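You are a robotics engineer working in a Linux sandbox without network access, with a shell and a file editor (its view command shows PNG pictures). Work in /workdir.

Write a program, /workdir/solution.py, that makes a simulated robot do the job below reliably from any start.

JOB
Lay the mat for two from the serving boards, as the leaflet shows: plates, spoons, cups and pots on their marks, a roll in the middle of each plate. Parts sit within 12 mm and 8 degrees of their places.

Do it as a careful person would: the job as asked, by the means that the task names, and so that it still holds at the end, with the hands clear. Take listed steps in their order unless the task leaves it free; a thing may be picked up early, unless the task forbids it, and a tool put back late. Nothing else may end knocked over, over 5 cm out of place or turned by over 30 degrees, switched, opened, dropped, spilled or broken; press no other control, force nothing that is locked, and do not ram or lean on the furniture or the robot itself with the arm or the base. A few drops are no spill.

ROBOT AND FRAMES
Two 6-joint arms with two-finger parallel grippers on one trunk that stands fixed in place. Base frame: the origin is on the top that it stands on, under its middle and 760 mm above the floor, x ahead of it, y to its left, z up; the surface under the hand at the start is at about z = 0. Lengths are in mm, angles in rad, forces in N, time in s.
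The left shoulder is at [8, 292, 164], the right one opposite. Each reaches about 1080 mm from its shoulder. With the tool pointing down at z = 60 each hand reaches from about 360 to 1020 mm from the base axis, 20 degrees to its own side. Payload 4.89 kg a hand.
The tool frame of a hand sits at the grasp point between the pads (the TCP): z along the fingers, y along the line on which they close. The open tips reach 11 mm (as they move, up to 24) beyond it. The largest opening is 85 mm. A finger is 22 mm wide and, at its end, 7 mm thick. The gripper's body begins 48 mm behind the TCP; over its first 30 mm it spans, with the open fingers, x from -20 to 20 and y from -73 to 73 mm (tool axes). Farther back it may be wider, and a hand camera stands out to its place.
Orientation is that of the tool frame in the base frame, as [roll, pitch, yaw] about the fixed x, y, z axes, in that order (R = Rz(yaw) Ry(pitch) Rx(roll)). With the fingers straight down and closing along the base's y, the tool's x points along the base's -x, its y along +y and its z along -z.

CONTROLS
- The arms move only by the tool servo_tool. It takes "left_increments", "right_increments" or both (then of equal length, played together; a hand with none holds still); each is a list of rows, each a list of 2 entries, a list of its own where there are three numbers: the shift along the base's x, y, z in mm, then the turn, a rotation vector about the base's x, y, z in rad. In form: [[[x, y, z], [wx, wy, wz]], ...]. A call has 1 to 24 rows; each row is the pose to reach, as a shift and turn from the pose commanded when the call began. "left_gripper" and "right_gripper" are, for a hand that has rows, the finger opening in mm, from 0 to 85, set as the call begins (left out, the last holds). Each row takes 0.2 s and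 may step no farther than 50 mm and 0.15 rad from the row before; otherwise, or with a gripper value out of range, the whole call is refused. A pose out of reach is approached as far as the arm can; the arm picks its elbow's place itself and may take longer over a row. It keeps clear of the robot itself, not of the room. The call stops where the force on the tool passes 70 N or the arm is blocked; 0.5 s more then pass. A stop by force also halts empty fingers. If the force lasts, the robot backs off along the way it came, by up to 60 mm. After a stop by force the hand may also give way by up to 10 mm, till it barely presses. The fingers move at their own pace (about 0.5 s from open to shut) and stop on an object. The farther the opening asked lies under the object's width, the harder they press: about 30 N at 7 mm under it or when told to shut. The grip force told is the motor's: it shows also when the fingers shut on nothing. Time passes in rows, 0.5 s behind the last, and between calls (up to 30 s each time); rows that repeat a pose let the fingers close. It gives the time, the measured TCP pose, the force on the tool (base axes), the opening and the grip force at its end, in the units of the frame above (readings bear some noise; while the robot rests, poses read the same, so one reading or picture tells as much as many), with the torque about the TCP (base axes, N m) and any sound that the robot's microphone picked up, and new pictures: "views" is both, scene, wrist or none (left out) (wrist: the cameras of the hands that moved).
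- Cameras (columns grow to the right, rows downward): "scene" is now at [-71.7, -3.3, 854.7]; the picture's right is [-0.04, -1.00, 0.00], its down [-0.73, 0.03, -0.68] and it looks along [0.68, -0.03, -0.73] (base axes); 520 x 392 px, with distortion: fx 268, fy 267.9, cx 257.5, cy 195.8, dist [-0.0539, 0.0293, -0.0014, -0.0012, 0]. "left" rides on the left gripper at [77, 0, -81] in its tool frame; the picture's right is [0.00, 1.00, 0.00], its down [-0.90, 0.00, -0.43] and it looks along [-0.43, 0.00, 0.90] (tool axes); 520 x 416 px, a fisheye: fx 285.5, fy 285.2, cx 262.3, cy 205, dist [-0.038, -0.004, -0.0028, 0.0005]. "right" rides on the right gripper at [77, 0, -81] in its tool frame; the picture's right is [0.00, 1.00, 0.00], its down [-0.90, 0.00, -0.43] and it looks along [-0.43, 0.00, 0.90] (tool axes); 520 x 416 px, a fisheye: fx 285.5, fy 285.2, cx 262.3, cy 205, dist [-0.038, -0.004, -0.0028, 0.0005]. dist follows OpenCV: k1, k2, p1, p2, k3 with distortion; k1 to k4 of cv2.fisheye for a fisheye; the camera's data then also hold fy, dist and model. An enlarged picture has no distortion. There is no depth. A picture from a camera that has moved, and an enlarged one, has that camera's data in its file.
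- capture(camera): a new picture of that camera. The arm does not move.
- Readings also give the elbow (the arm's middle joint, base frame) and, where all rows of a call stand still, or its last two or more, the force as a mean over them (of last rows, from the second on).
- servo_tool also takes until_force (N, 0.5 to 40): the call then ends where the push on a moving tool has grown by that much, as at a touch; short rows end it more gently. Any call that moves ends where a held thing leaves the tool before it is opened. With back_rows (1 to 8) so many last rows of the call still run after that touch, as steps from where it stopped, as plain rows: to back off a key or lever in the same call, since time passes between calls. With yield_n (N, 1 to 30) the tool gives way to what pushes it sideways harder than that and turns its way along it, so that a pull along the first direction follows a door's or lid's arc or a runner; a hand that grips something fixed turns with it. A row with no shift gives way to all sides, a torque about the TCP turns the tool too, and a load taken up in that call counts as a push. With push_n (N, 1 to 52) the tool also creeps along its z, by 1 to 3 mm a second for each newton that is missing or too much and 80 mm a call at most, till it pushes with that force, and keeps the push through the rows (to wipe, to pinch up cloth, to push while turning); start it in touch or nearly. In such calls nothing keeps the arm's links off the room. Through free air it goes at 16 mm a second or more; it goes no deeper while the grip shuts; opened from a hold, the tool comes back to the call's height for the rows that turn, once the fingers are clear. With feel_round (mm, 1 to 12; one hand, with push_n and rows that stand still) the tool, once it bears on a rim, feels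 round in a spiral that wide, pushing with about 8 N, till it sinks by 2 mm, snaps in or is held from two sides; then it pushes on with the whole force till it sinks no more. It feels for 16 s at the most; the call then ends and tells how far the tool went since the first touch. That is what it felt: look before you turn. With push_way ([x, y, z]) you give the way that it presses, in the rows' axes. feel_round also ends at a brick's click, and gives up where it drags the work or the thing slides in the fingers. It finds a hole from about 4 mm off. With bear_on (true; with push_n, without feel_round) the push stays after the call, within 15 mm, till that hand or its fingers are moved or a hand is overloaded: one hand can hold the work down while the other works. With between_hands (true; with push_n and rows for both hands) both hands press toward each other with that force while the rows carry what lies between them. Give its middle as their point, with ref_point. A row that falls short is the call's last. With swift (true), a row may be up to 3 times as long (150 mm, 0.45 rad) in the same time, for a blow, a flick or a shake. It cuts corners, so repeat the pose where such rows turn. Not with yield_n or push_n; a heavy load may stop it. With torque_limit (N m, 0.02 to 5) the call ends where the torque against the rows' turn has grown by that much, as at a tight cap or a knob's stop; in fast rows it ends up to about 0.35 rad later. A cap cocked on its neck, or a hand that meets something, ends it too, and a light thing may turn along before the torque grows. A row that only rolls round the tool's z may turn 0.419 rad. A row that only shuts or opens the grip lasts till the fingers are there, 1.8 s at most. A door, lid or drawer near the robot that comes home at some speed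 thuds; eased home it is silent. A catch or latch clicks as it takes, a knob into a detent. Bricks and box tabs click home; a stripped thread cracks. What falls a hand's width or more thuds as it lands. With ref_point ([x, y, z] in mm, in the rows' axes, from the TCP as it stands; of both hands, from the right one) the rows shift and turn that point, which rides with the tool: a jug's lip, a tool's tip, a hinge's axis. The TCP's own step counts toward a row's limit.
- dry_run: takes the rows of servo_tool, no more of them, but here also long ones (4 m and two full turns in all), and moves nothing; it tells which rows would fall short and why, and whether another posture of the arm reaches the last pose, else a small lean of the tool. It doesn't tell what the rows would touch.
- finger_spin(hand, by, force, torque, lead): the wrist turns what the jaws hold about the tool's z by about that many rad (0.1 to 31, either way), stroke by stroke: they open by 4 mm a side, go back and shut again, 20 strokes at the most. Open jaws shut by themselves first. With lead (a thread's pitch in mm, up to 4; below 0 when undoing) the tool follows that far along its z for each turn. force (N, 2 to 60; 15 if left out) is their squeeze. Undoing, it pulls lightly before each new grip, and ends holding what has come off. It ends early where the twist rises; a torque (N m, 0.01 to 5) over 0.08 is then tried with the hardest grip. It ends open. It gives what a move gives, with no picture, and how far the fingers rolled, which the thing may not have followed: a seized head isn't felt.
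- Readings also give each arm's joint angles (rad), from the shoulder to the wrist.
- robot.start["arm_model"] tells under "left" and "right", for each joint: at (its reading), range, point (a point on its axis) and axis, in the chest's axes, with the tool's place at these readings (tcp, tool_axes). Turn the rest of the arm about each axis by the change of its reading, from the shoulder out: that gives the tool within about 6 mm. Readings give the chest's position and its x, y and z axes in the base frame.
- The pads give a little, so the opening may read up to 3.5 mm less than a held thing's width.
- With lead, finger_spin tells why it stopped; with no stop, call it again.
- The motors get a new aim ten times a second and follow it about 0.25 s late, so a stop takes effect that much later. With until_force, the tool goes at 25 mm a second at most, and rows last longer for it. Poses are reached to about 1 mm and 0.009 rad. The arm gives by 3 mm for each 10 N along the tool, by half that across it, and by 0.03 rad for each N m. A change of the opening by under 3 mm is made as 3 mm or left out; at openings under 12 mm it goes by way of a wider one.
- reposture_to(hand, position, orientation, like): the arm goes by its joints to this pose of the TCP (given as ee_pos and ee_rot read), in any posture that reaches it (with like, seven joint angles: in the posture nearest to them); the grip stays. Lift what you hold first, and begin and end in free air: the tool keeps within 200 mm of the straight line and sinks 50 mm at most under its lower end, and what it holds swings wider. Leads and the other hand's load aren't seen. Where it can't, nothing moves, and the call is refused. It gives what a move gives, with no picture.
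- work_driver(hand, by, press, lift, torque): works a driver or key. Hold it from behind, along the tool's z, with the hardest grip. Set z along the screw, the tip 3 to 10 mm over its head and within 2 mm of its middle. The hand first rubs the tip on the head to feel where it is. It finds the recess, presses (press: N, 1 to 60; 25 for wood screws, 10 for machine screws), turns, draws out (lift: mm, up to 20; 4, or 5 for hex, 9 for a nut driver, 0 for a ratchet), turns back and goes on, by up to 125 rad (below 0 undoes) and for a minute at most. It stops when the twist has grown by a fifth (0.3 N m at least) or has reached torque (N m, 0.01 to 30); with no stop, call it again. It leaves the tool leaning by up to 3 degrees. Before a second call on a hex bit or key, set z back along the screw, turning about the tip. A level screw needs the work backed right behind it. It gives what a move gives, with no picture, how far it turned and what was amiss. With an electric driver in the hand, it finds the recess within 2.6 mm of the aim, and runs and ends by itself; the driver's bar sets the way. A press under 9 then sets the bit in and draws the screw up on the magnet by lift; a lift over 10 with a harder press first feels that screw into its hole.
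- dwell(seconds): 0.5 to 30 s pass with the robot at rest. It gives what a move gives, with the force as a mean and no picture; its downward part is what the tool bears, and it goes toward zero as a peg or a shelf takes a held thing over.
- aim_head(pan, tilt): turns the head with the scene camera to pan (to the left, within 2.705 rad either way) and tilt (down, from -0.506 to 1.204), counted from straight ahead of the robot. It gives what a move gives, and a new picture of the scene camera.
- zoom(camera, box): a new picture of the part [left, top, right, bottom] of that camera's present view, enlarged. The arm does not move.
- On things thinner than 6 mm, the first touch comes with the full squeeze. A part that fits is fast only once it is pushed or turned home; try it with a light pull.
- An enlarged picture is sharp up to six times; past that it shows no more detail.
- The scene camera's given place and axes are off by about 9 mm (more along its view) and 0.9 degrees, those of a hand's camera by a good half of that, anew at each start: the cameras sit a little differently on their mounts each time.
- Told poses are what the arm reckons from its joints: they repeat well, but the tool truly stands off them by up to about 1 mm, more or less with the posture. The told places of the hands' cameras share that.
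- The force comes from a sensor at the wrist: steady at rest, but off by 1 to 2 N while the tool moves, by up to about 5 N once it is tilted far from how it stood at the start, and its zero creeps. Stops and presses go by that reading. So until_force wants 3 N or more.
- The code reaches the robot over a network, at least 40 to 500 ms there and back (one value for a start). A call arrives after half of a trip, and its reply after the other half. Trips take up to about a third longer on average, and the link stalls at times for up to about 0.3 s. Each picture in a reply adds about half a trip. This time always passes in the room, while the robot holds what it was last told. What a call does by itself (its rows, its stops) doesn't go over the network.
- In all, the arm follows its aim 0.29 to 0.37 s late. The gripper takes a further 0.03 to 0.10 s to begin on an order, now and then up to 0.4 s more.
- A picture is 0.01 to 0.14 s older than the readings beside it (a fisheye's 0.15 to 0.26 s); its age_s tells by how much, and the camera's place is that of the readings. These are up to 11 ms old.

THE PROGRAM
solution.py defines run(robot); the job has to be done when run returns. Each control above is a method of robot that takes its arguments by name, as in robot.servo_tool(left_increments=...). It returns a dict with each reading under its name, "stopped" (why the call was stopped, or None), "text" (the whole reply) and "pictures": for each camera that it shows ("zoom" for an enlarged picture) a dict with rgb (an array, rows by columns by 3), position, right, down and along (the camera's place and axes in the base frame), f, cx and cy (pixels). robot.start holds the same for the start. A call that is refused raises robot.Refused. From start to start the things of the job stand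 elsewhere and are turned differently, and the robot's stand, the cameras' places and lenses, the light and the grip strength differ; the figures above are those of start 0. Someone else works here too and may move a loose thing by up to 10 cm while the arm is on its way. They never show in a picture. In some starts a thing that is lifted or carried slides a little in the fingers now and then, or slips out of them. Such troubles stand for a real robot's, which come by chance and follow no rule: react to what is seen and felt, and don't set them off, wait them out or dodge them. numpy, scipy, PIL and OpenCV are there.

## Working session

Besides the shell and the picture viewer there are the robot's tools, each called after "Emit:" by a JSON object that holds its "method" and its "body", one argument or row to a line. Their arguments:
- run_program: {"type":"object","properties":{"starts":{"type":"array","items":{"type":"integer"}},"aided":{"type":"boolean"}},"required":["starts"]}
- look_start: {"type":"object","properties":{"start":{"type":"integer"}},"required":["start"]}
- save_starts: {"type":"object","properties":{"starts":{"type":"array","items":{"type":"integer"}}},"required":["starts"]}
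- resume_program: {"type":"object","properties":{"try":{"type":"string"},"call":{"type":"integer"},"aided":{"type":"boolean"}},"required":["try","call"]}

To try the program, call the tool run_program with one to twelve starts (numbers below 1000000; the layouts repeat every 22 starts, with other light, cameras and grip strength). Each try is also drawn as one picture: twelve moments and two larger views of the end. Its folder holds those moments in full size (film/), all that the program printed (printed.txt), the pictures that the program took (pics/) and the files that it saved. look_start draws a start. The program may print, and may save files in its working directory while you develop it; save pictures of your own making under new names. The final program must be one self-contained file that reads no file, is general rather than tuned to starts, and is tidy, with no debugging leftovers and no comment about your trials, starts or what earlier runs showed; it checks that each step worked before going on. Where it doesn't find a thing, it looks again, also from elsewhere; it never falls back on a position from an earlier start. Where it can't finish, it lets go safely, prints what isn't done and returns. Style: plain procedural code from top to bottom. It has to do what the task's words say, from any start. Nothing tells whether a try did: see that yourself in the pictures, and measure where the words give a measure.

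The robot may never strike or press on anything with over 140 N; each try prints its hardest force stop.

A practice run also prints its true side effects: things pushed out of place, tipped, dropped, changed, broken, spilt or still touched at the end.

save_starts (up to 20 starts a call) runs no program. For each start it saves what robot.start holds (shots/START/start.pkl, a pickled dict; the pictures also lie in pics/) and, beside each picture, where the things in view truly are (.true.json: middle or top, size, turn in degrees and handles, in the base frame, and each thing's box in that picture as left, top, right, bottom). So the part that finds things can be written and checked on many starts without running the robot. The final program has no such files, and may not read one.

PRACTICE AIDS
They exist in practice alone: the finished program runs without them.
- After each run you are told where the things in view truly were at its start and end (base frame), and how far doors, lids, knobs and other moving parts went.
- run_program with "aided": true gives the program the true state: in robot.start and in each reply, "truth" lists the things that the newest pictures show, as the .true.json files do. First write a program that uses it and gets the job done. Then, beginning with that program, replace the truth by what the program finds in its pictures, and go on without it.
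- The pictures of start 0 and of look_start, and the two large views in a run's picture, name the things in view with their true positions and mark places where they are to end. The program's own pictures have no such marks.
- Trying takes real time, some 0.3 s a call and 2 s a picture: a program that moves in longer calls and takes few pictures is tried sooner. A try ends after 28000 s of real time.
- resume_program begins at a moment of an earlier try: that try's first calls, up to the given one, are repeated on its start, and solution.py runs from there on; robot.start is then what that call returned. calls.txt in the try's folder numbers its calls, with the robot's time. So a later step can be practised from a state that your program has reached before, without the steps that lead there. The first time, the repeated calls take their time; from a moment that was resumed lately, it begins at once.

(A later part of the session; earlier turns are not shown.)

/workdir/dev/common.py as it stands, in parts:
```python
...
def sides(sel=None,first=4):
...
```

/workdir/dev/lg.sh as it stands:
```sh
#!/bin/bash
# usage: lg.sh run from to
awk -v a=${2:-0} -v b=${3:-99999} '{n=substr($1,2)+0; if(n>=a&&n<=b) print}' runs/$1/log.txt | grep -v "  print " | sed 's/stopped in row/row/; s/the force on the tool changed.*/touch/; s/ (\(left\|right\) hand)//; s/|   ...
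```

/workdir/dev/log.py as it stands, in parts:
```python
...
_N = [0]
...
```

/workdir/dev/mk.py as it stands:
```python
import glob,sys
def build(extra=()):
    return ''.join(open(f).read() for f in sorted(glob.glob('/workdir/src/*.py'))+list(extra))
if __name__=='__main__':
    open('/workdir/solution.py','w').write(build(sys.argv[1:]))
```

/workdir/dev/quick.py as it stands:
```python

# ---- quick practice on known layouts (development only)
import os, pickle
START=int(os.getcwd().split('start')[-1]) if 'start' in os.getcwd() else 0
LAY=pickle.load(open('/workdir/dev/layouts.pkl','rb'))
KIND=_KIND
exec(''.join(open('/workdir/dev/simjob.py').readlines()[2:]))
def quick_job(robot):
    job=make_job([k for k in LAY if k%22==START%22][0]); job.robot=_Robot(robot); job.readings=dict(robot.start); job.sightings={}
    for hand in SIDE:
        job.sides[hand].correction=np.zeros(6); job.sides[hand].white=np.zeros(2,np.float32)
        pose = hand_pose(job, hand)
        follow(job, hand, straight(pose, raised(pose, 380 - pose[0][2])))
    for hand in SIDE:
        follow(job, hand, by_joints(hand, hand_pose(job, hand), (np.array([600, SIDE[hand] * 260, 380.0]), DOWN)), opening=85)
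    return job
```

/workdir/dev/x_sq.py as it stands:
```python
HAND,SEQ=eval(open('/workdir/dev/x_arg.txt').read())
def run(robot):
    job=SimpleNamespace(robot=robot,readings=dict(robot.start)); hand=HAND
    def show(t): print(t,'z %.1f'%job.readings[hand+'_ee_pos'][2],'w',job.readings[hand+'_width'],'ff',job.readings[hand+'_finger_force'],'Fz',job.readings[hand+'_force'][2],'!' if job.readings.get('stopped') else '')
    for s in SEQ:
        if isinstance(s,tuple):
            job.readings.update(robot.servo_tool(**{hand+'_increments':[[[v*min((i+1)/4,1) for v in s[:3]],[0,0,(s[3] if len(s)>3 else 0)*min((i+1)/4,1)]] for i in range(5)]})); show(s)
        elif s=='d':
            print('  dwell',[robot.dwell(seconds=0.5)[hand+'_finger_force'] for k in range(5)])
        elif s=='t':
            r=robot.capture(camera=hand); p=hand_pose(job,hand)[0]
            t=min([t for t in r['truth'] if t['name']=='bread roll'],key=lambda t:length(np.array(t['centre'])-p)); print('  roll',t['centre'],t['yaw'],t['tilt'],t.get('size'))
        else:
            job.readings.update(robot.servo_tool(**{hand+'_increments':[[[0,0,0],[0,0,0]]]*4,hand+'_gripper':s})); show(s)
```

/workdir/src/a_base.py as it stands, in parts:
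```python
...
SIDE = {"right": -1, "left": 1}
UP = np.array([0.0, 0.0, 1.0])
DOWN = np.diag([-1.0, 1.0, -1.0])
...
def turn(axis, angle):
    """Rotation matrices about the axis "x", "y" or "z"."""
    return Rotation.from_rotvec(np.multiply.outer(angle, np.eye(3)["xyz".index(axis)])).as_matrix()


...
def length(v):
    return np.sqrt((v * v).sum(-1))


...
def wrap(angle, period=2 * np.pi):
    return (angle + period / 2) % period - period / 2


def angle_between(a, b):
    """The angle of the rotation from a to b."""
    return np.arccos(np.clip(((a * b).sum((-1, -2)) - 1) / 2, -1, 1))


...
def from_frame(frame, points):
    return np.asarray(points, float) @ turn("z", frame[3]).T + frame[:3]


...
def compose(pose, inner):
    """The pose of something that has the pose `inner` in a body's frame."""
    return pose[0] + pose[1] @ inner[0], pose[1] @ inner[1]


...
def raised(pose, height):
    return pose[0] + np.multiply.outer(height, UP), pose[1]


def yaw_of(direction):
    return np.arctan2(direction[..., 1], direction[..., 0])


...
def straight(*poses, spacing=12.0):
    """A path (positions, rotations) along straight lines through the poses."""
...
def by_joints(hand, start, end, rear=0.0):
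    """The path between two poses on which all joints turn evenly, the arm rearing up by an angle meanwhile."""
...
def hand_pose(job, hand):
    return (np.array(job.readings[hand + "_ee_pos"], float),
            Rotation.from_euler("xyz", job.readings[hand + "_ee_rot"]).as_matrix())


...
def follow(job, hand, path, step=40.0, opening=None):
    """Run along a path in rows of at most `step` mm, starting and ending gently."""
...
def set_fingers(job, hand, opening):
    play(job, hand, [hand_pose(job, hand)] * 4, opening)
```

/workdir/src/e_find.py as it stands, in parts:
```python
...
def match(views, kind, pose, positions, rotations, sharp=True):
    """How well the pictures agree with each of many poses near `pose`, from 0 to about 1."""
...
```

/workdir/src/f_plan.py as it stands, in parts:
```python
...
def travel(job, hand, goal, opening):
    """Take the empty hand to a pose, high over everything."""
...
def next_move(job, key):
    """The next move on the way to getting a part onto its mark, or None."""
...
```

```bash
cd /workdir; echo "'left',['t',(0,0,6),'t',(0,0,6),'t',(0,0,6),'t',(0,0,6),'t','d','t',(0,0,20),'t','d','t',(0,0,20),'t','d','t',(0,0,-60),'t',62,(0,0,60)]" > dev/x_arg.txt; python dev/mk.py dev/x_sq.py; dev/lg.sh 033_start72 336 346 200
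```

```text
[337]   locate right 2.5s clock 749.7 board [ 723.5 -507.4  8.  0. ] flask 0
[337]  plate  [ 782.6 -225.4   17.5] yaw 104.9 tilt 0 sc 0.39 ON 
[337]  spoon  [798.1 -74.2   8.6] yaw 179.5 tilt 0 sc 0.42 ON 
[337]  cup  [649.6 -73.2  36.4] yaw -2.1 tilt 0 sc 0.45 ON 
[337]  salt pot  [ 640.1 -314.9   41.5] yaw -26.3 tilt 0 sc 0.36 ON 
[337]  roll  [ 782.4 -225.2   27.8] yaw 89.4 tilt 0 sc 0.49 ON 
[337] MOVE ('left', 'roll') cost 49 [888.5 370.1  28. ] -> [785.1  80.4  26.5] tool [888.5 370.1  35. ] [  0.   0. -10.] [785.1  80.4  33.5] [  0.   0. -10.] lift 70
[339]  servo l 10 uf 3.5 pos [888.7 370.3  80.2] F [ 0.2  1.4 -0.2] w 72.4 ff 0.0 
[340]  close look True [ 0.7  0.2 -0.5] 0.37
[341]  servo l 13 uf 3.5 pos [888.2 370.5  35.4] F [-0.2  1.3 -0.6] w 72.4 ff 0.0 
[342]  servo l 4 uf None pos [888.2 370.5  35.5] F [ 0.   1.2 -0.2] w 62.5 ff 0.1 
[343]  servo l 4 uf None pos [888.3 370.6  35.8] F [0.1 1.5 1.5] w 50.0 ff 1.9 
[344]  servo l 8 uf None pos [888.1 369.3 104.2] F [-0.2  0.9 -1.2] w 48.8 ff 0.0 | row 8: the held thing left the tool; the comman []
```

Emit:
{"method": "resume_program", "body": {
  "try": "033_start72",
  "call": 343,
  "aided": true
}}

```text
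start 72: the program ran to its end; ended at 802 s after 35 calls; force stops 0; side effects: none; picture: runs/035_start72/film.png
truly, at the start (base frame, mm): dinner plate middle [675.0, -543.0, 22.0], turned 90.0 degrees; table spoon middle [705.0, -385.0, 16.0], turned 180.0 degrees; steel cup middle [877.0, -349.0, 43.0], turned -83.0 degrees; bread roll middle [855.0, -480.0, 28.0], turned 180.0 degrees; salt pot middle [892.0, -584.0, 45.0], turned 75.0 degrees; dinner plate middle [690.0, 463.0, 22.0], turned 90.0 degrees; table spoon middle [618.0, 274.0, 13.0], turned 14.0 degrees; steel cup middle [847.0, 273.0, 43.0], turned 77.0 degrees; bread roll middle [889.0, 369.0, 28.0], turned -139.0 degrees; toothpick pot middle [876.0, 555.0, 45.0], turned 65.0 degrees; lid middle [600.0, 655.0, 238.0], turned -90.0 degrees; left serving board middle [725.0, -510.0, 4.0], turned 90.0 degrees; lid middle [570.0, 785.0, 226.0], turned -90.0 degrees; orange flask middle [600.0, 655.0, 124.0], turned -90.0 degrees; red cloth middle [408.0, -651.0, 13.0], its own corners [[357.0, -520.0, 3.0], [331.0, -669.0, 6.0], [351.0, -742.0, 23.0], [466.0, -549.0, 21.0]], 51% lying open; fork middle [340.0, 598.0, 11.0], turned -172.0 degrees
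truly, at the end (base frame, mm): dinner plate middle [784.0, -226.0, 18.0], turned 91.0 degrees; table spoon middle [798.0, -75.0, 12.0], turned -180.0 degrees; steel cup middle [652.0, -76.0, 40.0], turned -64.0 degrees; bread roll middle [784.0, -225.0, 27.0], turned 90.0 degrees; salt pot middle [641.0, -316.0, 41.0], turned 85.0 degrees; dinner plate middle [785.0, 81.0, 18.0], turned 134.0 degrees; table spoon middle [798.0, 225.0, 12.0], turned 180.0 degrees; steel cup middle [651.0, 226.0, 40.0], turned 73.0 degrees; bread roll middle [888.0, 370.0, 28.0], turned -140.0 degrees; toothpick pot middle [642.0, 0.0, 41.0], turned 47.0 degrees; right serving board middle [740.0, 430.0, 4.0], turned 90.0 degrees; left serving board middle [725.0, -510.0, 4.0], turned 90.0 degrees; orange flask middle [600.0, 655.0, 124.0], turned -90.0 degrees; printed table mat middle [760.0, -40.0, 2.0], turned 90.0 degrees; red cloth middle [408.0, -651.0, 13.0], its own corners [[357.0, -520.0, 3.0], [331.0, -669.0, 6.0], [351.0, -742.0, 23.0], [466.0, -549.0, 21.0]], 51% lying open
  roll [888.0, 370.0, 28.0] -139.0 0 [71.0, 54.0, 41.0]
(0, 0, 6) z 41.4 w 49.7 ff 1.1 Fz -1.4 !
  roll [888.0, 370.0, 29.0] -140.0 0 [71.0, 54.0, 41.0]
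(0, 0, 6) z 41.9 w 49.7 ff 1.1 Fz -1.0 !
  roll [888.0, 370.0, 30.0] -140.0 0 [71.0, 54.0, 41.0]
(0, 0, 6) z 47.8 w 49.7 ff 1.4 Fz -1.7 
  roll [887.0, 370.0, 35.0] -140.0 0 [71.0, 54.0, 41.0]
(0, 0, 6) z 53.4 w 49.7 ff 1.6 Fz -2.1 
  roll [887.0, 370.0, 41.0] -140.0 0 [71.0, 54.0, 41.0]
  dwell [1.2, 1.2, 1.1, 1.3, 1.7]
  roll [887.0, 370.0, 41.0] -140.0 0 [71.0, 54.0, 41.0]
(0, 0, 20) z 73.6 w 49.7 ff 1.5 Fz -1.5 
  roll [887.0, 370.0, 61.0] -140.0 0 [71.0, 54.0, 41.0]
  dwell [1.0, 1.2, 1.1, 1.3, 1.3]
  roll [887.0, 370.0, 61.0] -140.0 0 [71.0, 54.0, 41.0]
(0, 0, 20) z 93.6 w 49.7 ff 1.0 Fz -1.4 
  roll [888.0, 370.0, 81.0] -140.0 0 [71.0, 54.0, 41.0]
  dwell [1.4, 1.5, 1.1, 2.2, 1.6]
  roll [888.0, 370.0, 81.0] -140.0 0 [71.0, 54.0, 41.0]
(0, 0, -60) z 34.9 w 49.7 ff 2.3 Fz 1.9 
  roll [888.0, 370.0, 28.0] -140.0 0 [71.0, 54.0, 41.0]
62 z 33.7 w 62.5 ff 0.0 Fz -0.4 
(0, 0, 60) z 94.0 w 62.5 ff 0.1 Fz -0.4
```

```bash
cd /workdir; cat > dev/x_slide.py <<'EOF'
HAND,SHIFT,CASES=eval(open('/workdir/dev/x_arg.txt').read())
def run(robot):
    job=SimpleNamespace(robot=robot,readings=dict(robot.start)); hand=HAND
    def truth():
        r=robot.capture(camera=hand); p=hand_pose(job,hand)[0]
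        t=min([t for t in r['truth'] if t['name']=='bread roll'],key=lambda t:length(np.array(t['centre'])-p)); return np.array(t['centre'],float),t['yaw'],t['tilt']
    def go(*poses,step=14):
        try: follow(job,hand,straight(hand_pose(job,hand),*poses),step)
        except Trouble: return 'LOST'
        return ''
    P=hand_pose(job,hand); c0,yaw0,_=truth(); R0=P[1]
    go(raised(P,14),step=3); go((P[0]+SHIFT+14*UP,P[1]),step=10); go((P[0]+SHIFT,P[1]),step=5); set_fingers(job,hand,62)
    for ask,h,step in CASES:
        c,yaw,tilt=truth(); R=turn('z',np.radians(yaw-yaw0))@R0; T=(c+h*UP,R)
        go(T); set_fingers(job,hand,62)
        job.readings.update(robot.servo_tool(**{hand+'_increments':[[[0,0,0],[0,0,0]]]*4,hand+'_gripper':ask})); r=job.readings
        s='%s w %.1f ff %.1f Fz %.1f'%('!' if r['stopped'] else ' ',r[hand+'_width'],r[hand+'_finger_force'],r[hand+'_force'][2])
        z0=hand_pose(job,hand)[0][2]
        lost=go(raised(T,35),step=step); c1,_,t1=truth()
        print(ask,h,step,s,'| slid %.0f tilt %d w %.1f ff %.1f'%(hand_pose(job,hand)[0][2]-z0-(c1[2]-c[2]),t1,r[hand+'_width'],r[hand+'_finger_force']),lost)
        if lost: set_fingers(job,hand,72)
        go(T,step=8); set_fingers(job,hand,62)
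    go(raised(T,80))
EOF
echo "'left',(-90,40,0),[(49,h,14) for h in (4,7,10,13)]*2+[(49,7,4),(49,4,4)]+[(48,h,14) for h in (4,7,10,13)]*2" > dev/x_arg.txt; python dev/mk.py dev/x_slide.py
```

```text
(no output)
```

Emit:
{"method": "resume_program", "body": {
  "try": "033_start72",
  "call": 343,
  "aided": true
}}

```text
start 72: the program ran to its end; ended at 994 s after 153 calls; force stops 0; side effects: none; picture: runs/036_start72/film.png
truly, at the start (base frame, mm): dinner plate middle [675.0, -543.0, 22.0], turned 90.0 degrees; table spoon middle [705.0, -385.0, 16.0], turned 180.0 degrees; steel cup middle [877.0, -349.0, 43.0], turned -83.0 degrees; bread roll middle [855.0, -480.0, 28.0], turned 180.0 degrees; salt pot middle [892.0, -584.0, 45.0], turned 75.0 degrees; dinner plate middle [690.0, 463.0, 22.0], turned 90.0 degrees; table spoon middle [618.0, 274.0, 13.0], turned 14.0 degrees; steel cup middle [847.0, 273.0, 43.0], turned 77.0 degrees; bread roll middle [889.0, 369.0, 28.0], turned -139.0 degrees; toothpick pot middle [876.0, 555.0, 45.0], turned 65.0 degrees; lid middle [600.0, 655.0, 238.0], turned -90.0 degrees; left serving board middle [725.0, -510.0, 4.0], turned 90.0 degrees; lid middle [570.0, 785.0, 226.0], turned -90.0 degrees; orange flask middle [600.0, 655.0, 124.0], turned -90.0 degrees; red cloth middle [408.0, -651.0, 13.0], its own corners [[357.0, -520.0, 3.0], [331.0, -669.0, 6.0], [351.0, -742.0, 23.0], [466.0, -549.0, 21.0]], 51% lying open; fork middle [340.0, 598.0, 11.0], turned -172.0 degrees
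truly, at the end (base frame, mm): dinner plate middle [784.0, -226.0, 18.0], turned 91.0 degrees; table spoon middle [798.0, -75.0, 12.0], turned -180.0 degrees; steel cup middle [652.0, -76.0, 40.0], turned -64.0 degrees; bread roll middle [784.0, -225.0, 27.0], turned 90.0 degrees; salt pot middle [641.0, -316.0, 41.0], turned 85.0 degrees; dinner plate middle [785.0, 81.0, 18.0], turned 134.0 degrees; table spoon middle [798.0, 225.0, 12.0], turned 180.0 degrees; steel cup middle [651.0, 226.0, 40.0], turned 73.0 degrees; bread roll middle [802.0, 414.0, 28.0], turned -148.0 degrees; toothpick pot middle [642.0, 0.0, 41.0], turned 47.0 degrees; right serving board middle [740.0, 430.0, 4.0], turned 90.0 degrees; orange flask middle [600.0, 655.0, 124.0], turned -90.0 degrees; left serving board middle [725.0, -510.0, 4.0], turned 90.0 degrees; drinking bottle middle [570.0, 785.0, 117.0], turned -90.0 degrees; red cloth middle [408.0, -651.0, 13.0], its own corners [[357.0, -520.0, 3.0], [331.0, -669.0, 6.0], [351.0, -742.0, 23.0], [466.0, -549.0, 21.0]], 51% lying open
49 4 14   w 50.0 ff 1.5 Fz 0.3 | slid -0 tilt 0 w 49.7 ff 1.6 
49 7 14   w 50.0 ff 1.5 Fz 0.7 | slid -0 tilt 1 w 50.0 ff 1.3 
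49 10 14   w 49.7 ff 0.9 Fz -0.4 | slid -0 tilt 1 w 49.7 ff 1.2 
49 13 14   w 49.7 ff 1.2 Fz -0.6 | slid -0 tilt 0 w 49.7 ff 1.5 
49 4 14   w 50.0 ff 1.3 Fz 0.2 | slid 1 tilt 2 w 49.7 ff 0.7 
49 7 14   w 49.7 ff 1.1 Fz -0.7 | slid -0 tilt 0 w 49.7 ff 1.9 
49 10 14   w 49.7 ff 1.1 Fz -0.3 | slid -1 tilt 0 w 49.7 ff 0.9 
49 13 14   w 50.0 ff 1.6 Fz -0.9 | slid -0 tilt 1 w 50.0 ff 1.0 
49 7 4   w 50.0 ff 1.1 Fz 0.4 | slid 0 tilt 0 w 50.0 ff 1.1 
49 4 4   w 49.7 ff 1.5 Fz 0.9 | slid -0 tilt 1 w 49.7 ff 1.5 
48 4 14   w 49.1 ff 2.0 Fz 1.5 | slid 0 tilt 1 w 49.1 ff 1.4 
48 7 14   w 49.1 ff 1.6 Fz 1.2 | slid -1 tilt 0 w 48.8 ff 1.6 
48 10 14   w 49.1 ff 2.0 Fz 1.4 | slid -0 tilt 1 w 48.8 ff 1.7 
48 13 14   w 48.8 ff 1.9 Fz 0.4 | slid 0 tilt 0 w 48.8 ff 2.3 
48 4 14 ! w 50.0 ff 0.7 Fz -0.9 | slid 16 tilt 0 w 49.1 ff 1.5 
48 7 14   w 49.1 ff 2.2 Fz 0.6 | slid -1 tilt 0 w 48.8 ff 2.1 
48 10 14   w 49.1 ff 1.6 Fz -0.9 | slid -1 tilt 0 w 48.8 ff 1.9 
48 13 14   w 48.8 ff 2.1 Fz 0.6 | slid -0 tilt 1 w 48.8 ff 1.8
```

```bash
cd /workdir; sed -i 's/^    go(raised(P,14),step=3).*$/    set_fingers(job,hand,62)/' dev/x_slide.py; sed -i 's/lost=go(raised(T,35),step=step)/lost=go(raised(T,25),step=step)/' dev/x_slide.py; echo "'right',(-90,40,0),[(49,h,14) for h in (7,4,10,13,16)]*3+[(48,h,14) for h in (7,4,10,13,16)]*2" > dev/x_arg.txt; python dev/mk.py dev/x_slide.py
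```

```text
(no output)
```

Emit:
{"method": "resume_program", "body": {
  "try": "033_start81",
  "call": 265,
  "aided": true
}}

```text
start 81: the program ran to its end; ended at 1012 s after 210 calls; force stops 0; side effects: none; picture: runs/037_start81/film.png
truly, at the start (base frame, mm): dinner plate middle [675.0, -593.0, 22.0], turned 90.0 degrees; table spoon middle [705.0, -435.0, 16.0], turned 180.0 degrees; steel cup middle [876.0, -403.0, 43.0], turned 118.0 degrees; bread roll middle [879.0, -585.0, 28.0], turned 132.0 degrees; salt pot middle [886.0, -673.0, 45.0], turned 11.0 degrees; dinner plate middle [666.0, 407.0, 22.0], turned -179.0 degrees; table spoon middle [673.0, 210.0, 13.0], turned 34.0 degrees; steel cup middle [836.0, 267.0, 44.0], turned -151.0 degrees; bread roll middle [870.0, 350.0, 28.0], turned 180.0 degrees; toothpick pot middle [880.0, 451.0, 45.0], turned 36.0 degrees; table laying leaflet middle [535.0, -90.0, 143.0], turned 90.0 degrees; left serving board middle [725.0, -560.0, 4.0], turned 90.0 degrees; printed table mat middle [760.0, -90.0, 2.0], turned 90.0 degrees; red cloth middle [408.0, -701.0, 13.0], its own corners [[357.0, -570.0, 3.0], [330.0, -719.0, 6.0], [351.0, -792.0, 23.0], [466.0, -599.0, 21.0]], 51% lying open; right serving board middle [740.0, 380.0, 4.0], turned 90.0 degrees
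truly, at the end (base frame, mm): dinner plate middle [787.0, -276.0, 18.0], turned 106.0 degrees; table spoon middle [798.0, -127.0, 12.0], turned 180.0 degrees; steel cup middle [652.0, -127.0, 40.0], turned 156.0 degrees; bread roll middle [871.0, -594.0, 28.0], turned 134.0 degrees; salt pot middle [642.0, -367.0, 41.0], turned 23.0 degrees; dinner plate middle [784.0, 29.0, 18.0], turned -120.0 degrees; table spoon middle [798.0, 174.0, 12.0], turned -180.0 degrees; steel cup middle [652.0, 173.0, 40.0], turned -161.0 degrees; bread roll middle [870.0, 350.0, 28.0], turned 180.0 degrees; toothpick pot middle [640.0, -52.0, 41.0], turned -5.0 degrees; left serving board middle [725.0, -560.0, 4.0], turned 90.0 degrees; lid middle [600.0, 605.0, 238.0], turned -90.0 degrees; orange flask middle [600.0, 605.0, 124.0], turned -90.0 degrees; right serving board middle [740.0, 380.0, 4.0], turned 90.0 degrees; lid middle [570.0, 735.0, 226.0], turned -90.0 degrees; drinking bottle middle [570.0, 735.0, 117.0], turned -90.0 degrees
49 7 14   w 49.7 ff 1.9 Fz 1.4 | slid 0 tilt 0 w 49.7 ff 1.8 
49 4 14   w 50.0 ff 1.5 Fz 1.3 | slid -0 tilt 0 w 50.0 ff 1.1 
49 10 14 ! w 49.7 ff 1.5 Fz 0.4 | slid -0 tilt 0 w 49.7 ff 1.5 
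49 13 14   w 50.0 ff 2.3 Fz 0.6 | slid 24 tilt 0 w 49.3 ff 0.0 LOST
49 16 14   w 50.0 ff 1.9 Fz 0.9 | slid -0 tilt 0 w 49.7 ff 1.4 
49 7 14 ! w 49.3 ff 1.1 Fz 1.1 | slid -1 tilt 0 w 49.3 ff 1.2 
49 4 14   w 49.7 ff 1.0 Fz 0.8 | slid -0 tilt 0 w 49.7 ff 0.9 
49 10 14 ! w 50.0 ff 1.7 Fz -0.3 | slid 0 tilt 0 w 47.2 ff 2.2 
49 13 14 ! w 49.7 ff 1.2 Fz -0.4 | slid -0 tilt 0 w 49.7 ff 1.0 
49 16 14   w 49.7 ff 0.5 Fz 0.7 | slid -0 tilt 0 w 49.7 ff 0.8 
49 7 14 ! w 49.3 ff 1.8 Fz 0.6 | slid -1 tilt 0 w 49.3 ff 1.5 
49 4 14   w 49.7 ff 1.7 Fz 0.1 | slid -1 tilt 0 w 49.7 ff 0.7 
49 10 14 ! w 49.3 ff 1.2 Fz -0.7 | slid -1 tilt 0 w 49.3 ff 1.1 
49 13 14   w 49.7 ff 1.7 Fz 0.6 | slid -0 tilt 0 w 49.7 ff 1.7 
49 16 14   w 50.0 ff 1.2 Fz 0.5 | slid -1 tilt 0 w 50.0 ff 0.8 
48 7 14 ! w 49.0 ff 1.3 Fz 0.4 | slid 0 tilt 0 w 49.0 ff 1.2 
48 4 14   w 49.3 ff 2.0 Fz 1.4 | slid -0 tilt 0 w 49.0 ff 1.3 
48 10 14   w 46.4 ff 2.6 Fz 1.3 | slid -0 tilt 1 w 46.4 ff 2.4 
48 13 14   w 49.0 ff 1.6 Fz 0.7 | slid -0 tilt 0 w 49.0 ff 1.5 
48 16 14 ! w 49.0 ff 0.6 Fz -0.4 | slid -1 tilt 1 w 49.0 ff 1.3 
48 7 14   w 46.1 ff 2.8 Fz 1.9 | slid -0 tilt 1 w 45.7 ff 1.9 
48 4 14 ! w 49.0 ff 0.5 Fz -0.4 | slid -1 tilt 0 w 49.3 ff 0.3 
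48 10 14   w 48.2 ff 1.2 Fz 0.2 | slid 0 tilt 1 w 48.2 ff 1.3 
48 13 14   w 49.0 ff 0.9 Fz 0.6 | slid -0 tilt 1 w 49.0 ff 1.4 
48 16 14 ! w 48.2 ff 0.9 Fz 0.0 | slid -0 tilt 0 w 48.2 ff 0.5
```

```bash
cd /workdir; cat > dev/x_slide.py <<'EOF'
HAND,CASES=eval(open('/workdir/dev/x_arg.txt').read())
def run(robot):
    job=SimpleNamespace(robot=robot,readings=dict(robot.start)); hand=HAND
    def truth():
        r=robot.capture(camera=hand); p=hand_pose(job,hand)[0]
        t=min([t for t in r['truth'] if t['name']=='bread roll'],key=lambda t:length(np.array(t['centre'])-p)); return np.array(t['centre'],float),t['yaw'],t['tilt']
    def go(*poses,step=14):
        try: follow(job,hand,straight(hand_pose(job,hand),*poses),step)
        except Trouble: return 'LOST'
        return ''
    P=hand_pose(job,hand); c0,yaw0,_=truth(); R0=P[1]; set_fingers(job,hand,72)
    print('yaw',yaw0,np.degrees(yaw_of(R0[:,0])),'offset',(P[0]-c0)@R0)
    R0=turn('z',np.radians(yaw0)+np.pi*round((yaw_of(R0[:,0])-np.radians(yaw0))/np.pi)+np.pi)@DOWN
    for ask,h,wait,along,aside,twist in CASES:
        c,yaw,tilt=truth(); R=turn('z',np.radians(yaw-yaw0+twist))@R0; T=(c+h*UP+R@[along,aside,0],R)
        go(raised(T,10),T)
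        if wait: robot.dwell(seconds=wait)
        set_fingers(job,hand,62); f0=job.readings[hand+'_force'][2]
        job.readings.update(robot.servo_tool(**{hand+'_increments':[[[0,0,0],[0,0,0]]]*4,hand+'_gripper':ask})); r=job.readings
        s='%s w %.1f ff %.1f Fz %.1f'%('!' if r['stopped'] else ' ',r[hand+'_width'],r[hand+'_finger_force'],r[hand+'_force'][2]-f0)
        z0=hand_pose(job,hand)[0][2]
        lost=go(raised(T,25)); c1,y1,t1=truth()
        print(ask,h,wait,along,aside,twist,s,'| slid %.0f tilt %d turned %d'%(hand_pose(job,hand)[0][2]-z0-(c1[2]-c[2]),t1,y1-yaw),lost)
        if lost: set_fingers(job,hand,72)
        go(T,step=8); set_fingers(job,hand,72)
    go(raised(T,80))
EOF
echo "'right',[(49,7,w,0,0,0) for w in (20,20,20,0)]+[(49,7,0,0,0,t) for t in (-6,6,-3,3,-6,6)]+[(49,7,0,0,a,0) for a in (-2,2,-2,2)]+[(49,7,0,a,0,0) for a in (-3,3,-3,3)]+[(49,7,20,0,0,0)]*3" > dev/x_arg.txt; python dev/mk.py dev/x_slide.py
```

```text
(no output)
```

Emit:
{"method": "resume_program", "body": {
  "try": "033_start81",
  "call": 265,
  "aided": true
}}

```text
start 81: the program ran to its end; ended at 1087 s after 177 calls; force stops 0; side effects: none; picture: runs/038_start81/film.png
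truly, at the start (base frame, mm): dinner plate middle [675.0, -593.0, 22.0], turned 90.0 degrees; table spoon middle [705.0, -435.0, 16.0], turned 180.0 degrees; steel cup middle [876.0, -403.0, 43.0], turned 118.0 degrees; bread roll middle [879.0, -585.0, 28.0], turned 132.0 degrees; salt pot middle [886.0, -673.0, 45.0], turned 11.0 degrees; dinner plate middle [666.0, 407.0, 22.0], turned -179.0 degrees; table spoon middle [673.0, 210.0, 13.0], turned 34.0 degrees; steel cup middle [836.0, 267.0, 44.0], turned -151.0 degrees; bread roll middle [870.0, 350.0, 28.0], turned 180.0 degrees; toothpick pot middle [880.0, 451.0, 45.0], turned 36.0 degrees; table laying leaflet middle [535.0, -90.0, 143.0], turned 90.0 degrees; left serving board middle [725.0, -560.0, 4.0], turned 90.0 degrees; printed table mat middle [760.0, -90.0, 2.0], turned 90.0 degrees; red cloth middle [408.0, -701.0, 13.0], its own corners [[357.0, -570.0, 3.0], [330.0, -719.0, 6.0], [351.0, -792.0, 23.0], [466.0, -599.0, 21.0]], 51% lying open; right serving board middle [740.0, 380.0, 4.0], turned 90.0 degrees
truly, at the end (base frame, mm): dinner plate middle [787.0, -276.0, 18.0], turned 106.0 degrees; table spoon middle [798.0, -127.0, 12.0], turned 180.0 degrees; steel cup middle [652.0, -127.0, 40.0], turned 156.0 degrees; bread roll middle [868.0, -597.0, 28.0], turned 129.0 degrees; salt pot middle [642.0, -367.0, 41.0], turned 23.0 degrees; dinner plate middle [784.0, 29.0, 18.0], turned -120.0 degrees; table spoon middle [798.0, 174.0, 12.0], turned -180.0 degrees; steel cup middle [652.0, 173.0, 40.0], turned -161.0 degrees; bread roll middle [870.0, 350.0, 28.0], turned 180.0 degrees; toothpick pot middle [640.0, -52.0, 41.0], turned -5.0 degrees; left serving board middle [725.0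, -560.0, 4.0], turned 90.0 degrees; lid middle [600.0, 605.0, 238.0], turned -90.0 degrees; orange flask middle [600.0, 605.0, 124.0], turned -90.0 degrees; right serving board middle [740.0, 380.0, 4.0], turned 90.0 degrees; lid middle [570.0, 735.0, 226.0], turned -90.0 degrees; drinking bottle middle [570.0, 735.0, 117.0], turned -90.0 degrees
yaw 132.0 -47.09713075975366 offset [-1.37098885 -1.18013782 -7.79856809]
49 7 20 0 0 0   w 49.7 ff 1.4 Fz 1.4 | slid -0 tilt 1 turned 0 
49 7 20 0 0 0   w 50.0 ff 1.6 Fz 1.4 | slid -1 tilt 1 turned 0 
49 7 20 0 0 0   w 49.7 ff 1.9 Fz 1.3 | slid 0 tilt 0 turned 0 
49 7 0 0 0 0   w 50.0 ff 1.8 Fz 1.2 | slid -1 tilt 1 turned 1 
49 7 0 0 0 -6 ! w 49.7 ff 1.6 Fz 0.5 | slid -1 tilt 0 turned -1 
49 7 0 0 0 6   w 50.0 ff 1.6 Fz 1.8 | slid -0 tilt 0 turned 0 
49 7 0 0 0 -3 ! w 49.7 ff 1.2 Fz 0.6 | slid -0 tilt 0 turned -1 
49 7 0 0 0 3   w 50.0 ff 1.7 Fz 1.2 | slid -1 tilt 0 turned 0 
49 7 0 0 0 -6   w 49.7 ff 2.3 Fz 1.7 | slid -0 tilt 0 turned -1 
49 7 0 0 0 6   w 50.0 ff 1.4 Fz 1.3 | slid -0 tilt 1 turned 1 
49 7 0 0 -2 0 ! w 50.4 ff 0.2 Fz -0.2 | slid 25 tilt 0 turned -2 
49 7 0 0 2 0   w 49.7 ff 0.6 Fz 0.5 | slid -0 tilt 1 turned 0 
49 7 0 0 -2 0 ! w 49.3 ff 0.9 Fz -0.3 | slid -0 tilt 0 turned 0 
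49 7 0 0 2 0   w 49.3 ff 0.9 Fz 0.7 | slid -1 tilt 0 turned 0 
49 7 0 -3 0 0   w 49.7 ff 0.9 Fz 0.9 | slid -0 tilt 0 turned 0 
49 7 0 3 0 0   w 49.7 ff 0.6 Fz 0.5 | slid -0 tilt 0 turned 0 
49 7 0 -3 0 0 ! w 50.0 ff 3.6 Fz 0.4 | slid -0 tilt 0 turned 0 
49 7 0 3 0 0   w 49.7 ff 0.7 Fz 0.9 | slid -0 tilt 0 turned 1 
49 7 20 0 0 0 ! w 49.3 ff 1.1 Fz 0.2 | slid 0 tilt 0 turned 0 
49 7 20 0 0 0   w 49.7 ff 0.7 Fz 0.8 | slid -0 tilt 0 turned 0 
49 7 20 0 0 0   w 49.7 ff 0.9 Fz 0.9 | slid -0 tilt 1 turned 0
```

```bash
cd /workdir; sed -i "s/'Fz',job.readings\[hand+'_force'\]\[2\]/'F',job.readings[hand+'_force'],job.readings[hand+'_wrist_torque']/" dev/x_sq.py; echo "'right',[(0,0,0),(0,0,0),'t',(0,0,1),(0,0,1),(0,0,1),(0,0,1),'t',(3.4,-3.6,0),'t',(-6.8,7.2,0),'t',(3.4,-3.6,0),(0,0,2),(0,0,2),(0,0,2),'t',(0,0,5),'t',(0,0,-15),62,(0,0,0),(0,0,60)]" > dev/x_arg.txt; python dev/mk.py dev/x_sq.py
```

```text
(no output)
```

Emit:
{"method": "resume_program", "body": {
  "try": "033_start81",
  "call": 265,
  "aided": true
}}

```text
start 81: the program ran to its end; ended at 716 s after 23 calls; force stops 0; side effects: none; picture: runs/039_start81/film.png
truly, at the start (base frame, mm): dinner plate middle [675.0, -593.0, 22.0], turned 90.0 degrees; table spoon middle [705.0, -435.0, 16.0], turned 180.0 degrees; steel cup middle [876.0, -403.0, 43.0], turned 118.0 degrees; bread roll middle [879.0, -585.0, 28.0], turned 132.0 degrees; salt pot middle [886.0, -673.0, 45.0], turned 11.0 degrees; dinner plate middle [666.0, 407.0, 22.0], turned -179.0 degrees; table spoon middle [673.0, 210.0, 13.0], turned 34.0 degrees; steel cup middle [836.0, 267.0, 44.0], turned -151.0 degrees; bread roll middle [870.0, 350.0, 28.0], turned 180.0 degrees; toothpick pot middle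 [880.0, 451.0, 45.0], turned 36.0 degrees; table laying leaflet middle [535.0, -90.0, 143.0], turned 90.0 degrees; left serving board middle [725.0, -560.0, 4.0], turned 90.0 degrees; printed table mat middle [760.0, -90.0, 2.0], turned 90.0 degrees; red cloth middle [408.0, -701.0, 13.0], its own corners [[357.0, -570.0, 3.0], [330.0, -719.0, 6.0], [351.0, -792.0, 23.0], [466.0, -599.0, 21.0]], 51% lying open; right serving board middle [740.0, 380.0, 4.0], turned 90.0 degrees
truly, at the end (base frame, mm): dinner plate middle [787.0, -276.0, 18.0], turned 106.0 degrees; table spoon middle [798.0, -127.0, 12.0], turned 180.0 degrees; steel cup middle [652.0, -127.0, 40.0], turned 156.0 degrees; bread roll middle [879.0, -586.0, 28.0], turned 132.0 degrees; salt pot middle [642.0, -367.0, 41.0], turned 23.0 degrees; dinner plate middle [784.0, 29.0, 18.0], turned -120.0 degrees; table spoon middle [798.0, 174.0, 12.0], turned -180.0 degrees; steel cup middle [652.0, 173.0, 40.0], turned -161.0 degrees; bread roll middle [870.0, 350.0, 28.0], turned 180.0 degrees; toothpick pot middle [640.0, -52.0, 41.0], turned -5.0 degrees; left serving board middle [725.0, -560.0, 4.0], turned 90.0 degrees; lid middle [600.0, 605.0, 238.0], turned -90.0 degrees; orange flask middle [600.0, 605.0, 124.0], turned -90.0 degrees; right serving board middle [740.0, 380.0, 4.0], turned 90.0 degrees; lid middle [570.0, 735.0, 226.0], turned -90.0 degrees; drinking bottle middle [570.0, 735.0, 117.0], turned -90.0 degrees
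(0, 0, 0) z 35.8 w 50.0 ff 1.6 F [0.9, 0.0, 1.9] [-0.05, 0.11, 0.02] 
(0, 0, 0) z 35.8 w 50.0 ff 1.4 F [1.1, 0.2, 1.7] [-0.05, 0.16, 0.02] 
  roll [878.0, -586.0, 28.0] 132.0 0 [71.0, 54.0, 41.0]
(0, 0, 1) z 36.8 w 50.8 ff 3.2 F [0.8, -0.1, 1.4] [0.0, 0.08, 0.02] !
(0, 0, 1) z 37.8 w 49.7 ff 2.1 F [0.9, 0.2, 0.5] [-0.05, 0.12, 0.02] 
(0, 0, 1) z 38.5 w 49.7 ff 1.8 F [0.6, 0.3, -0.7] [-0.04, 0.06, 0.02] 
(0, 0, 1) z 39.4 w 49.7 ff 1.2 F [0.3, -0.1, -0.4] [0.0, 0.01, 0.01] 
  roll [878.0, -586.0, 30.0] 132.0 0 [71.0, 54.0, 41.0]
(3.4, -3.6, 0) z 39.2 w 49.7 ff 1.7 F [0.8, 0.1, -0.9] [-0.01, 0.1, 0.01] 
  roll [881.0, -589.0, 30.0] 132.0 0 [71.0, 54.0, 41.0]
(-6.8, 7.2, 0) z 39.7 w 49.7 ff 1.4 F [1.3, -0.3, -0.4] [0.04, 0.15, 0.01] 
  roll [875.0, -582.0, 30.0] 132.0 0 [71.0, 54.0, 41.0]
(3.4, -3.6, 0) z 39.5 w 49.7 ff 1.3 F [0.6, 0.2, -0.4] [-0.03, 0.09, 0.01] 
(0, 0, 2) z 41.5 w 49.7 ff 1.6 F [0.6, -0.5, -0.7] [0.06, 0.06, 0.0] 
(0, 0, 2) z 43.6 w 49.7 ff 1.8 F [0.6, -0.1, -0.9] [0.0, 0.06, 0.01] 
(0, 0, 2) z 45.3 w 49.7 ff 1.1 F [0.3, -0.4, -1.0] [0.02, 0.03, 0.02] 
  roll [878.0, -586.0, 36.0] 132.0 0 [71.0, 54.0, 41.0]
(0, 0, 5) z 50.9 w 49.7 ff 1.6 F [0.9, -0.3, -1.2] [0.03, 0.11, 0.01] 
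  roll [879.0, -586.0, 41.0] 132.0 0 [71.0, 54.0, 41.0]
(0, 0, -15) z 36.3 w 49.3 ff 1.4 F [0.8, -0.2, 1.8] [0.01, 0.06, 0.02] 
62 z 35.8 w 61.9 ff 0.1 F [0.6, -0.1, 0.3] [0.03, 0.05, 0.03] 
(0, 0, 0) z 35.8 w 61.9 ff 0.1 F [0.7, -0.1, 0.4] [0.02, 0.06, 0.03] 
(0, 0, 60) z 95.7 w 61.9 ff 0.0 F [0.0, -0.3, -0.7] [0.03, -0.01, 0.01]
```

```bash
cd /workdir; cat > dev/x_lift.py <<'EOF'
def run(robot):
    job=SimpleNamespace(robot=robot,readings=dict(robot.start)); hand='left'
    P=hand_pose(job,hand); R=P[1]
    rows=[[[0.04*i,-0.08*i,z],[0,0,0]] for i,z in enumerate(np.cumsum([.4,.8,1,1,1,.8,.4,0])/5.4*69.2)]
    r=robot.servo_tool(left_increments=rows,views='wrist')
    print(r['stopped'],r['left_ee_pos'],r['left_width'],r['left_finger_force'])
    for k in range(4):
        print(r['clock'],[(t['centre'],t['yaw'],t['tilt']) for t in r['truth'] if t['name']=='bread roll'])
        r=robot.capture(camera=hand)
EOF
python dev/mk.py dev/x_lift.py; sed -n 340,346p runs/033_start72/calls.txt; ls runs/033_start72/pics | sed -n '/^3[4-6]/p' | head
```

```text
340 759.6 s capture
341 763.1 s servo_tool
342 764.8 s servo_tool
343 766.6 s servo_tool
344 769.2 s servo_tool
345 770.4 s dwell
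346 771.5 s dwell
341_zoom.json
341_zoom.png
344_zoom.json
344_zoom.png
346_zoom.json
346_zoom.png
348_zoom.json
348_zoom.png
350_zoom.json
350_zoom.png
```

Emit:
{"method": "resume_program", "body": {
  "try": "033_start72",
  "call": 344,
  "aided": true
}}

```text
start 72: the program crashed; ended at 772 s after 2 calls; force stops 0; side effects: place roll on the floor; picture: runs/040_start72/film.png
truly, at the start (base frame, mm): dinner plate middle [675.0, -543.0, 22.0], turned 90.0 degrees; table spoon middle [705.0, -385.0, 16.0], turned 180.0 degrees; steel cup middle [877.0, -349.0, 43.0], turned -83.0 degrees; bread roll middle [855.0, -480.0, 28.0], turned 180.0 degrees; salt pot middle [892.0, -584.0, 45.0], turned 75.0 degrees; dinner plate middle [690.0, 463.0, 22.0], turned 90.0 degrees; table spoon middle [618.0, 274.0, 13.0], turned 14.0 degrees; steel cup middle [847.0, 273.0, 43.0], turned 77.0 degrees; bread roll middle [889.0, 369.0, 28.0], turned -139.0 degrees; toothpick pot middle [876.0, 555.0, 45.0], turned 65.0 degrees; lid middle [600.0, 655.0, 238.0], turned -90.0 degrees; left serving board middle [725.0, -510.0, 4.0], turned 90.0 degrees; lid middle [570.0, 785.0, 226.0], turned -90.0 degrees; orange flask middle [600.0, 655.0, 124.0], turned -90.0 degrees; red cloth middle [408.0, -651.0, 13.0], its own corners [[357.0, -520.0, 3.0], [331.0, -669.0, 6.0], [351.0, -742.0, 23.0], [466.0, -549.0, 21.0]], 51% lying open; fork middle [340.0, 598.0, 11.0], turned -172.0 degrees
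truly, at the end (base frame, mm): dinner plate middle [784.0, -226.0, 18.0], turned 91.0 degrees; table spoon middle [798.0, -75.0, 12.0], turned -180.0 degrees; steel cup middle [652.0, -76.0, 40.0], turned -64.0 degrees; bread roll middle [784.0, -225.0, 27.0], turned 90.0 degrees; salt pot middle [641.0, -316.0, 41.0], turned 85.0 degrees; dinner plate middle [785.0, 81.0, 18.0], turned 134.0 degrees; table spoon middle [798.0, 225.0, 12.0], turned 180.0 degrees; steel cup middle [651.0, 226.0, 40.0], turned 73.0 degrees; toothpick pot middle [642.0, 0.0, 41.0], turned 47.0 degrees; right serving board middle [740.0, 430.0, 4.0], turned 90.0 degrees; left serving board middle [725.0, -510.0, 4.0], turned 90.0 degrees; orange flask middle [600.0, 655.0, 124.0], turned -90.0 degrees; red cloth middle [408.0, -651.0, 13.0], its own corners [[357.0, -520.0, 3.0], [331.0, -669.0, 6.0], [351.0, -742.0, 23.0], [466.0, -549.0, 21.0]], 51% lying open
None [888.2, 369.1, 173.6] 48.8 0.0
771.6 [([784.0, -225.0, 27.0], 90.0, 0), ([795.0, -773.0, -733.0], 13.0, 59)]
Traceback (most recent call last):
  File "solution.py", line 1262, in run
    print(r['clock'],[(t['centre'],t['yaw'],t['tilt']) for t in r['truth'] if t['name']=='bread roll'])
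          ~^^^^^^^^^
KeyError: 'clock'
```

```bash
cd /workdir; for r in runs/019* runs/023* runs/032* runs/033*; do [ -f $r/log.txt ] || continue; echo -n "$r  "; python - "$r" <<'EOF'
import sys,re
t=open(sys.argv[1]+'/log.txt').read().split(' MOVE ')[1:]
out=[]
for b in t:
    k=re.match(r"\('(.)\w+', '(\w+)",b).groups(); b=b.split('locate')[0]
    m=[x for x in re.findall(r'uf None .* w ([\d.]+) ff ([\d.]+) \| (.)',b)]
    if k[1] in('spoon','cup') and m: out.append('%s%s %s/%s'%(k[0],k[1][:2],m[0][0],m[0][1]))
    if k[1]=='roll': out.append('%sR%d'%(k[0],b.count('left the tool')))
print(' '.join(out))
EOF
done
```

```text
runs/019_start13  rsp 8.8/23.2 lsp 8.5/22.3 rcu 55.3/21.0 rcu 55.3/20.4 lcu 55.6/21.5 rR3 lR4 lR2 lR0 lR0 lR0 lR0 lR1
runs/019_start17  rcu 54.4/37.6 rsp 8.5/42.8 lsp 8.8/42.9 lsp 8.5/42.7 rcu 55.1/39.3 lcu 54.4/35.7 rR0 lR0
runs/019_start2  rsp 8.4/37.0 rsp 8.4/37.3 lsp 8.4/37.1 rcu 54.3/32.3 lcu 55.2/33.8 rR0 lR0
runs/019_start5  rcu 54.7/32.5 rsp 8.3/35.5 lsp 8.3/35.6 rcu 54.4/30.9 lcu 54.7/31.9 rR0 lR0
runs/019_start6  
runs/019_start7  rsp 8.5/24.6 rsp 8.5/25.0 lsp 8.5/25.1 rcu 55.3/23.1 lcu 55.3/23.1 rR3 rR1 lR1 lR1
runs/019_start8  rsp 8.4/36.3 lsp 8.4/36.5 rcu 54.0/31.4 lcu 54.7/33.3 rR1 lR0
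runs/019_start9  rsp 8.8/34.8 rsp 8.4/34.9 lsp 8.4/34.6 rcu 55.7/32.6 lcu 53.9/28.6 rR0 lR0 lR0
runs/023_start50  rcu 54.9/37.8 rsp 8.4/41.8 lsp 8.1/41.9 rcu 54.3/36.2 lcu 55.2/38.6 rR0 lR0
runs/023_start58  rcu 54.7/29.1 rsp 8.4/33.0 lsp 8.4/33.0 rcu 55.6/31.2 rcu 52.8/32.6 lcu 55.2/31.5 rR0 lR2
runs/023_start59  rcu 55.0/39.0 rsp 8.3/40.4 lsp 9.0/41.0 rcu 55.0/39.2 lcu 54.4/36.5 rR0 lR0
runs/023_start60  rsp 8.4/29.2 rsp 8.4/28.7 lsp 8.4/28.8 rcu 55.2/27.2 lcu 55.2/26.5 rR0 lR0
runs/023_start62  rcu 55.1/41.3 rsp 8.5/44.9 lsp 8.5/44.6 rcu 55.1/42.1 lcu 54.4/40.4 rR0 lR0
runs/023_start63  rsp 8.4/36.9 lsp 8.4/36.4 rcu 55.2/34.1 lcu 55.2/35.6 rR0 lR0
runs/023_start65  rsp 8.4/42.7 rcu 54.8/38.7 rsp 8.4/42.8 lsp 8.8/42.9 rcu 55.2/39.1 lcu 54.0/37.2 rR0 lR0
runs/023_start70  rsp 8.4/37.7 lsp 8.4/37.7 rcu 55.2/35.0 lcu 55.2/35.7 rR0 lR1 lR0
runs/032_start13  rsp 8.8/22.8 lsp 8.5/22.8 rcu 55.3/21.2 lcu 54.7/20.8 rR1 lR3
runs/033_start71  rsp 8.4/39.7 lsp 8.4/39.8 rcu 55.2/36.5 lcu 54.8/35.3 rR1 lR0
runs/033_start72  rcu 55.6/23.2 rsp 8.5/24.3 lsp 8.5/24.6 rcu 55.6/22.7 lcu 54.4/21.5 rR2 rR1 lR2
runs/033_start73  rsp 8.8/32.4 rsp 7.9/32.9 lsp 8.4/32.5 rcu 55.2/31.5 lcu 54.8/29.7 rR0 lR0 lR0
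runs/033_start74  rsp 8.4/42.8 lsp 8.4/42.8 lsp 8.4/42.7 rcu 55.2/39.9 lcu 55.2/39.6 rR0 lR0
runs/033_start75  rsp 8.4/31.7 rsp 8.8/32.1 lsp 8.4/31.9 rcu 55.2/30.1 lcu 55.2/30.2 rR0 lR1
runs/033_start76  rsp 8.5/35.9 rsp 8.5/35.4 lsp 8.5/35.3 rcu 55.5/34.2 lcu 52.8/35.7 lcu 52.8/36.1 rR1 lR1
runs/033_start77  lsp 8.4/25.9 rsp 8.8/26.6 lsp 8.4/25.1 rcu 54.4/22.6 lcu 54.8/24.0 rR1 lR1
runs/033_start78  rcu 55.6/40.4 lsp 8.5/42.0 rsp 8.5/41.7 lsp 8.5/41.7 rcu 55.6/39.8 lcu 54.7/36.2 rR0 lR0
runs/033_start79  rsp 8.7/21.7 lsp 8.4/21.7 rcu 54.8/20.0 lcu 55.1/20.3 rR0 lR0
runs/033_start80  rcu 54.7/24.0 rsp 8.4/25.3 lsp 8.4/25.6 rcu 54.7/23.3 lcu 55.3/23.7 rR0 lR0
runs/033_start81  rcu 54.4/34.0 rsp 8.3/38.1 lsp 8.6/37.8 rcu 54.0/31.1 lcu 54.7/33.5 rR2 rR2 rR1 lR2 lR2 lR1
runs/033_start82  rsp 8.4/21.7 rsp 8.4/22.3 lsp 8.4/22.1 rcu 55.2/20.2 lcu 54.5/19.8 rR1 lR0
```

```bash
cd /workdir; cat > dev/x_roll.py <<'EOF'
OUT=open('exp.txt','w')
CONF=eval(open('/workdir/dev/x_arg.txt').read())
def run(robot):
    job=quick_job(robot); rnd=np.random.default_rng(START)
    for hand in SIDE:
        def truth():
            r=robot.capture(camera=hand); p=hand_pose(job,hand)[0]
            t=min([t for t in r['truth'] if t['name']=='bread roll'],key=lambda t:length(np.array(t['centre'])-p)); return np.array(t['centre'],float),t['yaw'],t['tilt']
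        def go(*poses,step=14):
            try: follow(job,hand,straight(hand_pose(job,hand),*poses),step)
            except Trouble: return 'LOST'
            return ''
        plan=next_move(job,(hand,'roll'))
        if plan is None or plan.key[1]!='roll': continue
        tool=compose(plan.start,plan.grip)
        travel(job,hand,raised(tool,100),72); go(raised(tool,45)); c,yaw,_=truth()
        if length(c-plan.start[0])>4: continue
        go(tool,step=8); c,yaw,_=truth()
        if length(c-plan.start[0])>4: go(raised(tool,140)); continue
        set_fingers(job,hand,62); set_fingers(job,hand,49); go(raised(tool,8),step=2); go(raised(tool,100))
        spot=from_frame(job.sides[hand].mat,[40,SIDE[hand]*120,27.5]); R=turn('z',np.pi/2*0)@DOWN
        go((spot+100*UP,R),step=20); go((spot,R),step=10); set_fingers(job,hand,72)
        for name,ask,h,lean,tilt,twist,steps in CONF:
            c,yaw,tl=truth()
            if length(c-spot)>70 or tl>10: print(hand[0],'gone',c,tl,file=OUT,flush=True); break
            yaw0=wrap(np.radians(yaw),np.pi); long=ask>60
            R=turn('z',yaw0+twist+rnd.normal()*0.02+(np.pi/2 if long else 0))@turn('x',tilt)@turn('y',lean)@DOWN
            T=(c-R[:,2]*h+turn('z',yaw0)@(rnd.normal(size=3)*[1.5,1,0.5]),R)
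            if angle_between(R,hand_pose(job,hand)[1])>0.7:
                set_fingers(job,hand,85); go(raised(hand_pose(job,hand),45),raised(T,45),step=25)
            go(T)
            for w in steps: set_fingers(job,hand,w)
            job.readings.update(robot.servo_tool(**{hand+'_increments':[[[0,0,0],[0,0,0]]]*4,hand+'_gripper':ask})); r=job.readings
            s='%s w %.1f'%('!' if r['stopped'] else '-',r[hand+'_width']); ff=[r[hand+'_finger_force']]+[robot.dwell(seconds=0.5)[hand+'_finger_force'] for k in range(2)]
            z0=hand_pose(job,hand)[0][2]; n=_N[0]
            lost=go(raised(T,30)); n=_N[0]-n; c1,y1,t1=truth()
            print(hand[0],name,s,'ff',*ff,'calls',n,'slid %.0f tilt %d turned %d'%(hand_pose(job,hand)[0][2]-z0-(c1[2]-c[2]),t1,wrap(y1-yaw,360)),lost,file=OUT,flush=True)
            if lost: set_fingers(job,hand,85 if long else 72)
            back=(spot-T[0])*[1,1,0]; back*=min(1,6/(length(back)+1e-6))*(not lost)
            go((T[0]+back+4*UP,R),(T[0]+back,R),step=10); set_fingers(job,hand,85 if long else 72)
        go(raised(hand_pose(job,hand),140))
        follow(job, hand, by_joints(hand, hand_pose(job, hand), (np.array([600, SIDE[hand] * 260, 380.0]), DOWN)), opening=85)
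EOF
cat > dev/x_arg.txt <<'EOF'
[('nominal',49,7,0,0,0,(62,)),('lean',49,9,0.5,0,0,(62,)),('tilt15',49,10,0,0.15,0,(62,)),('tilt30',49,14,0,0.3,0,(62,)),('twist',52,7,0,0,0.25,(66,)),('high',49,15,0,0,0,(62,)),('staged',49,7,0,0,0,(62,56,52.5))]*5+[('long',66,7,0,0,0,(78,))]*6
EOF
python dev/mk.py dev/log.py dev/quick.py dev/x_roll.py
```

```text
(no output)
```

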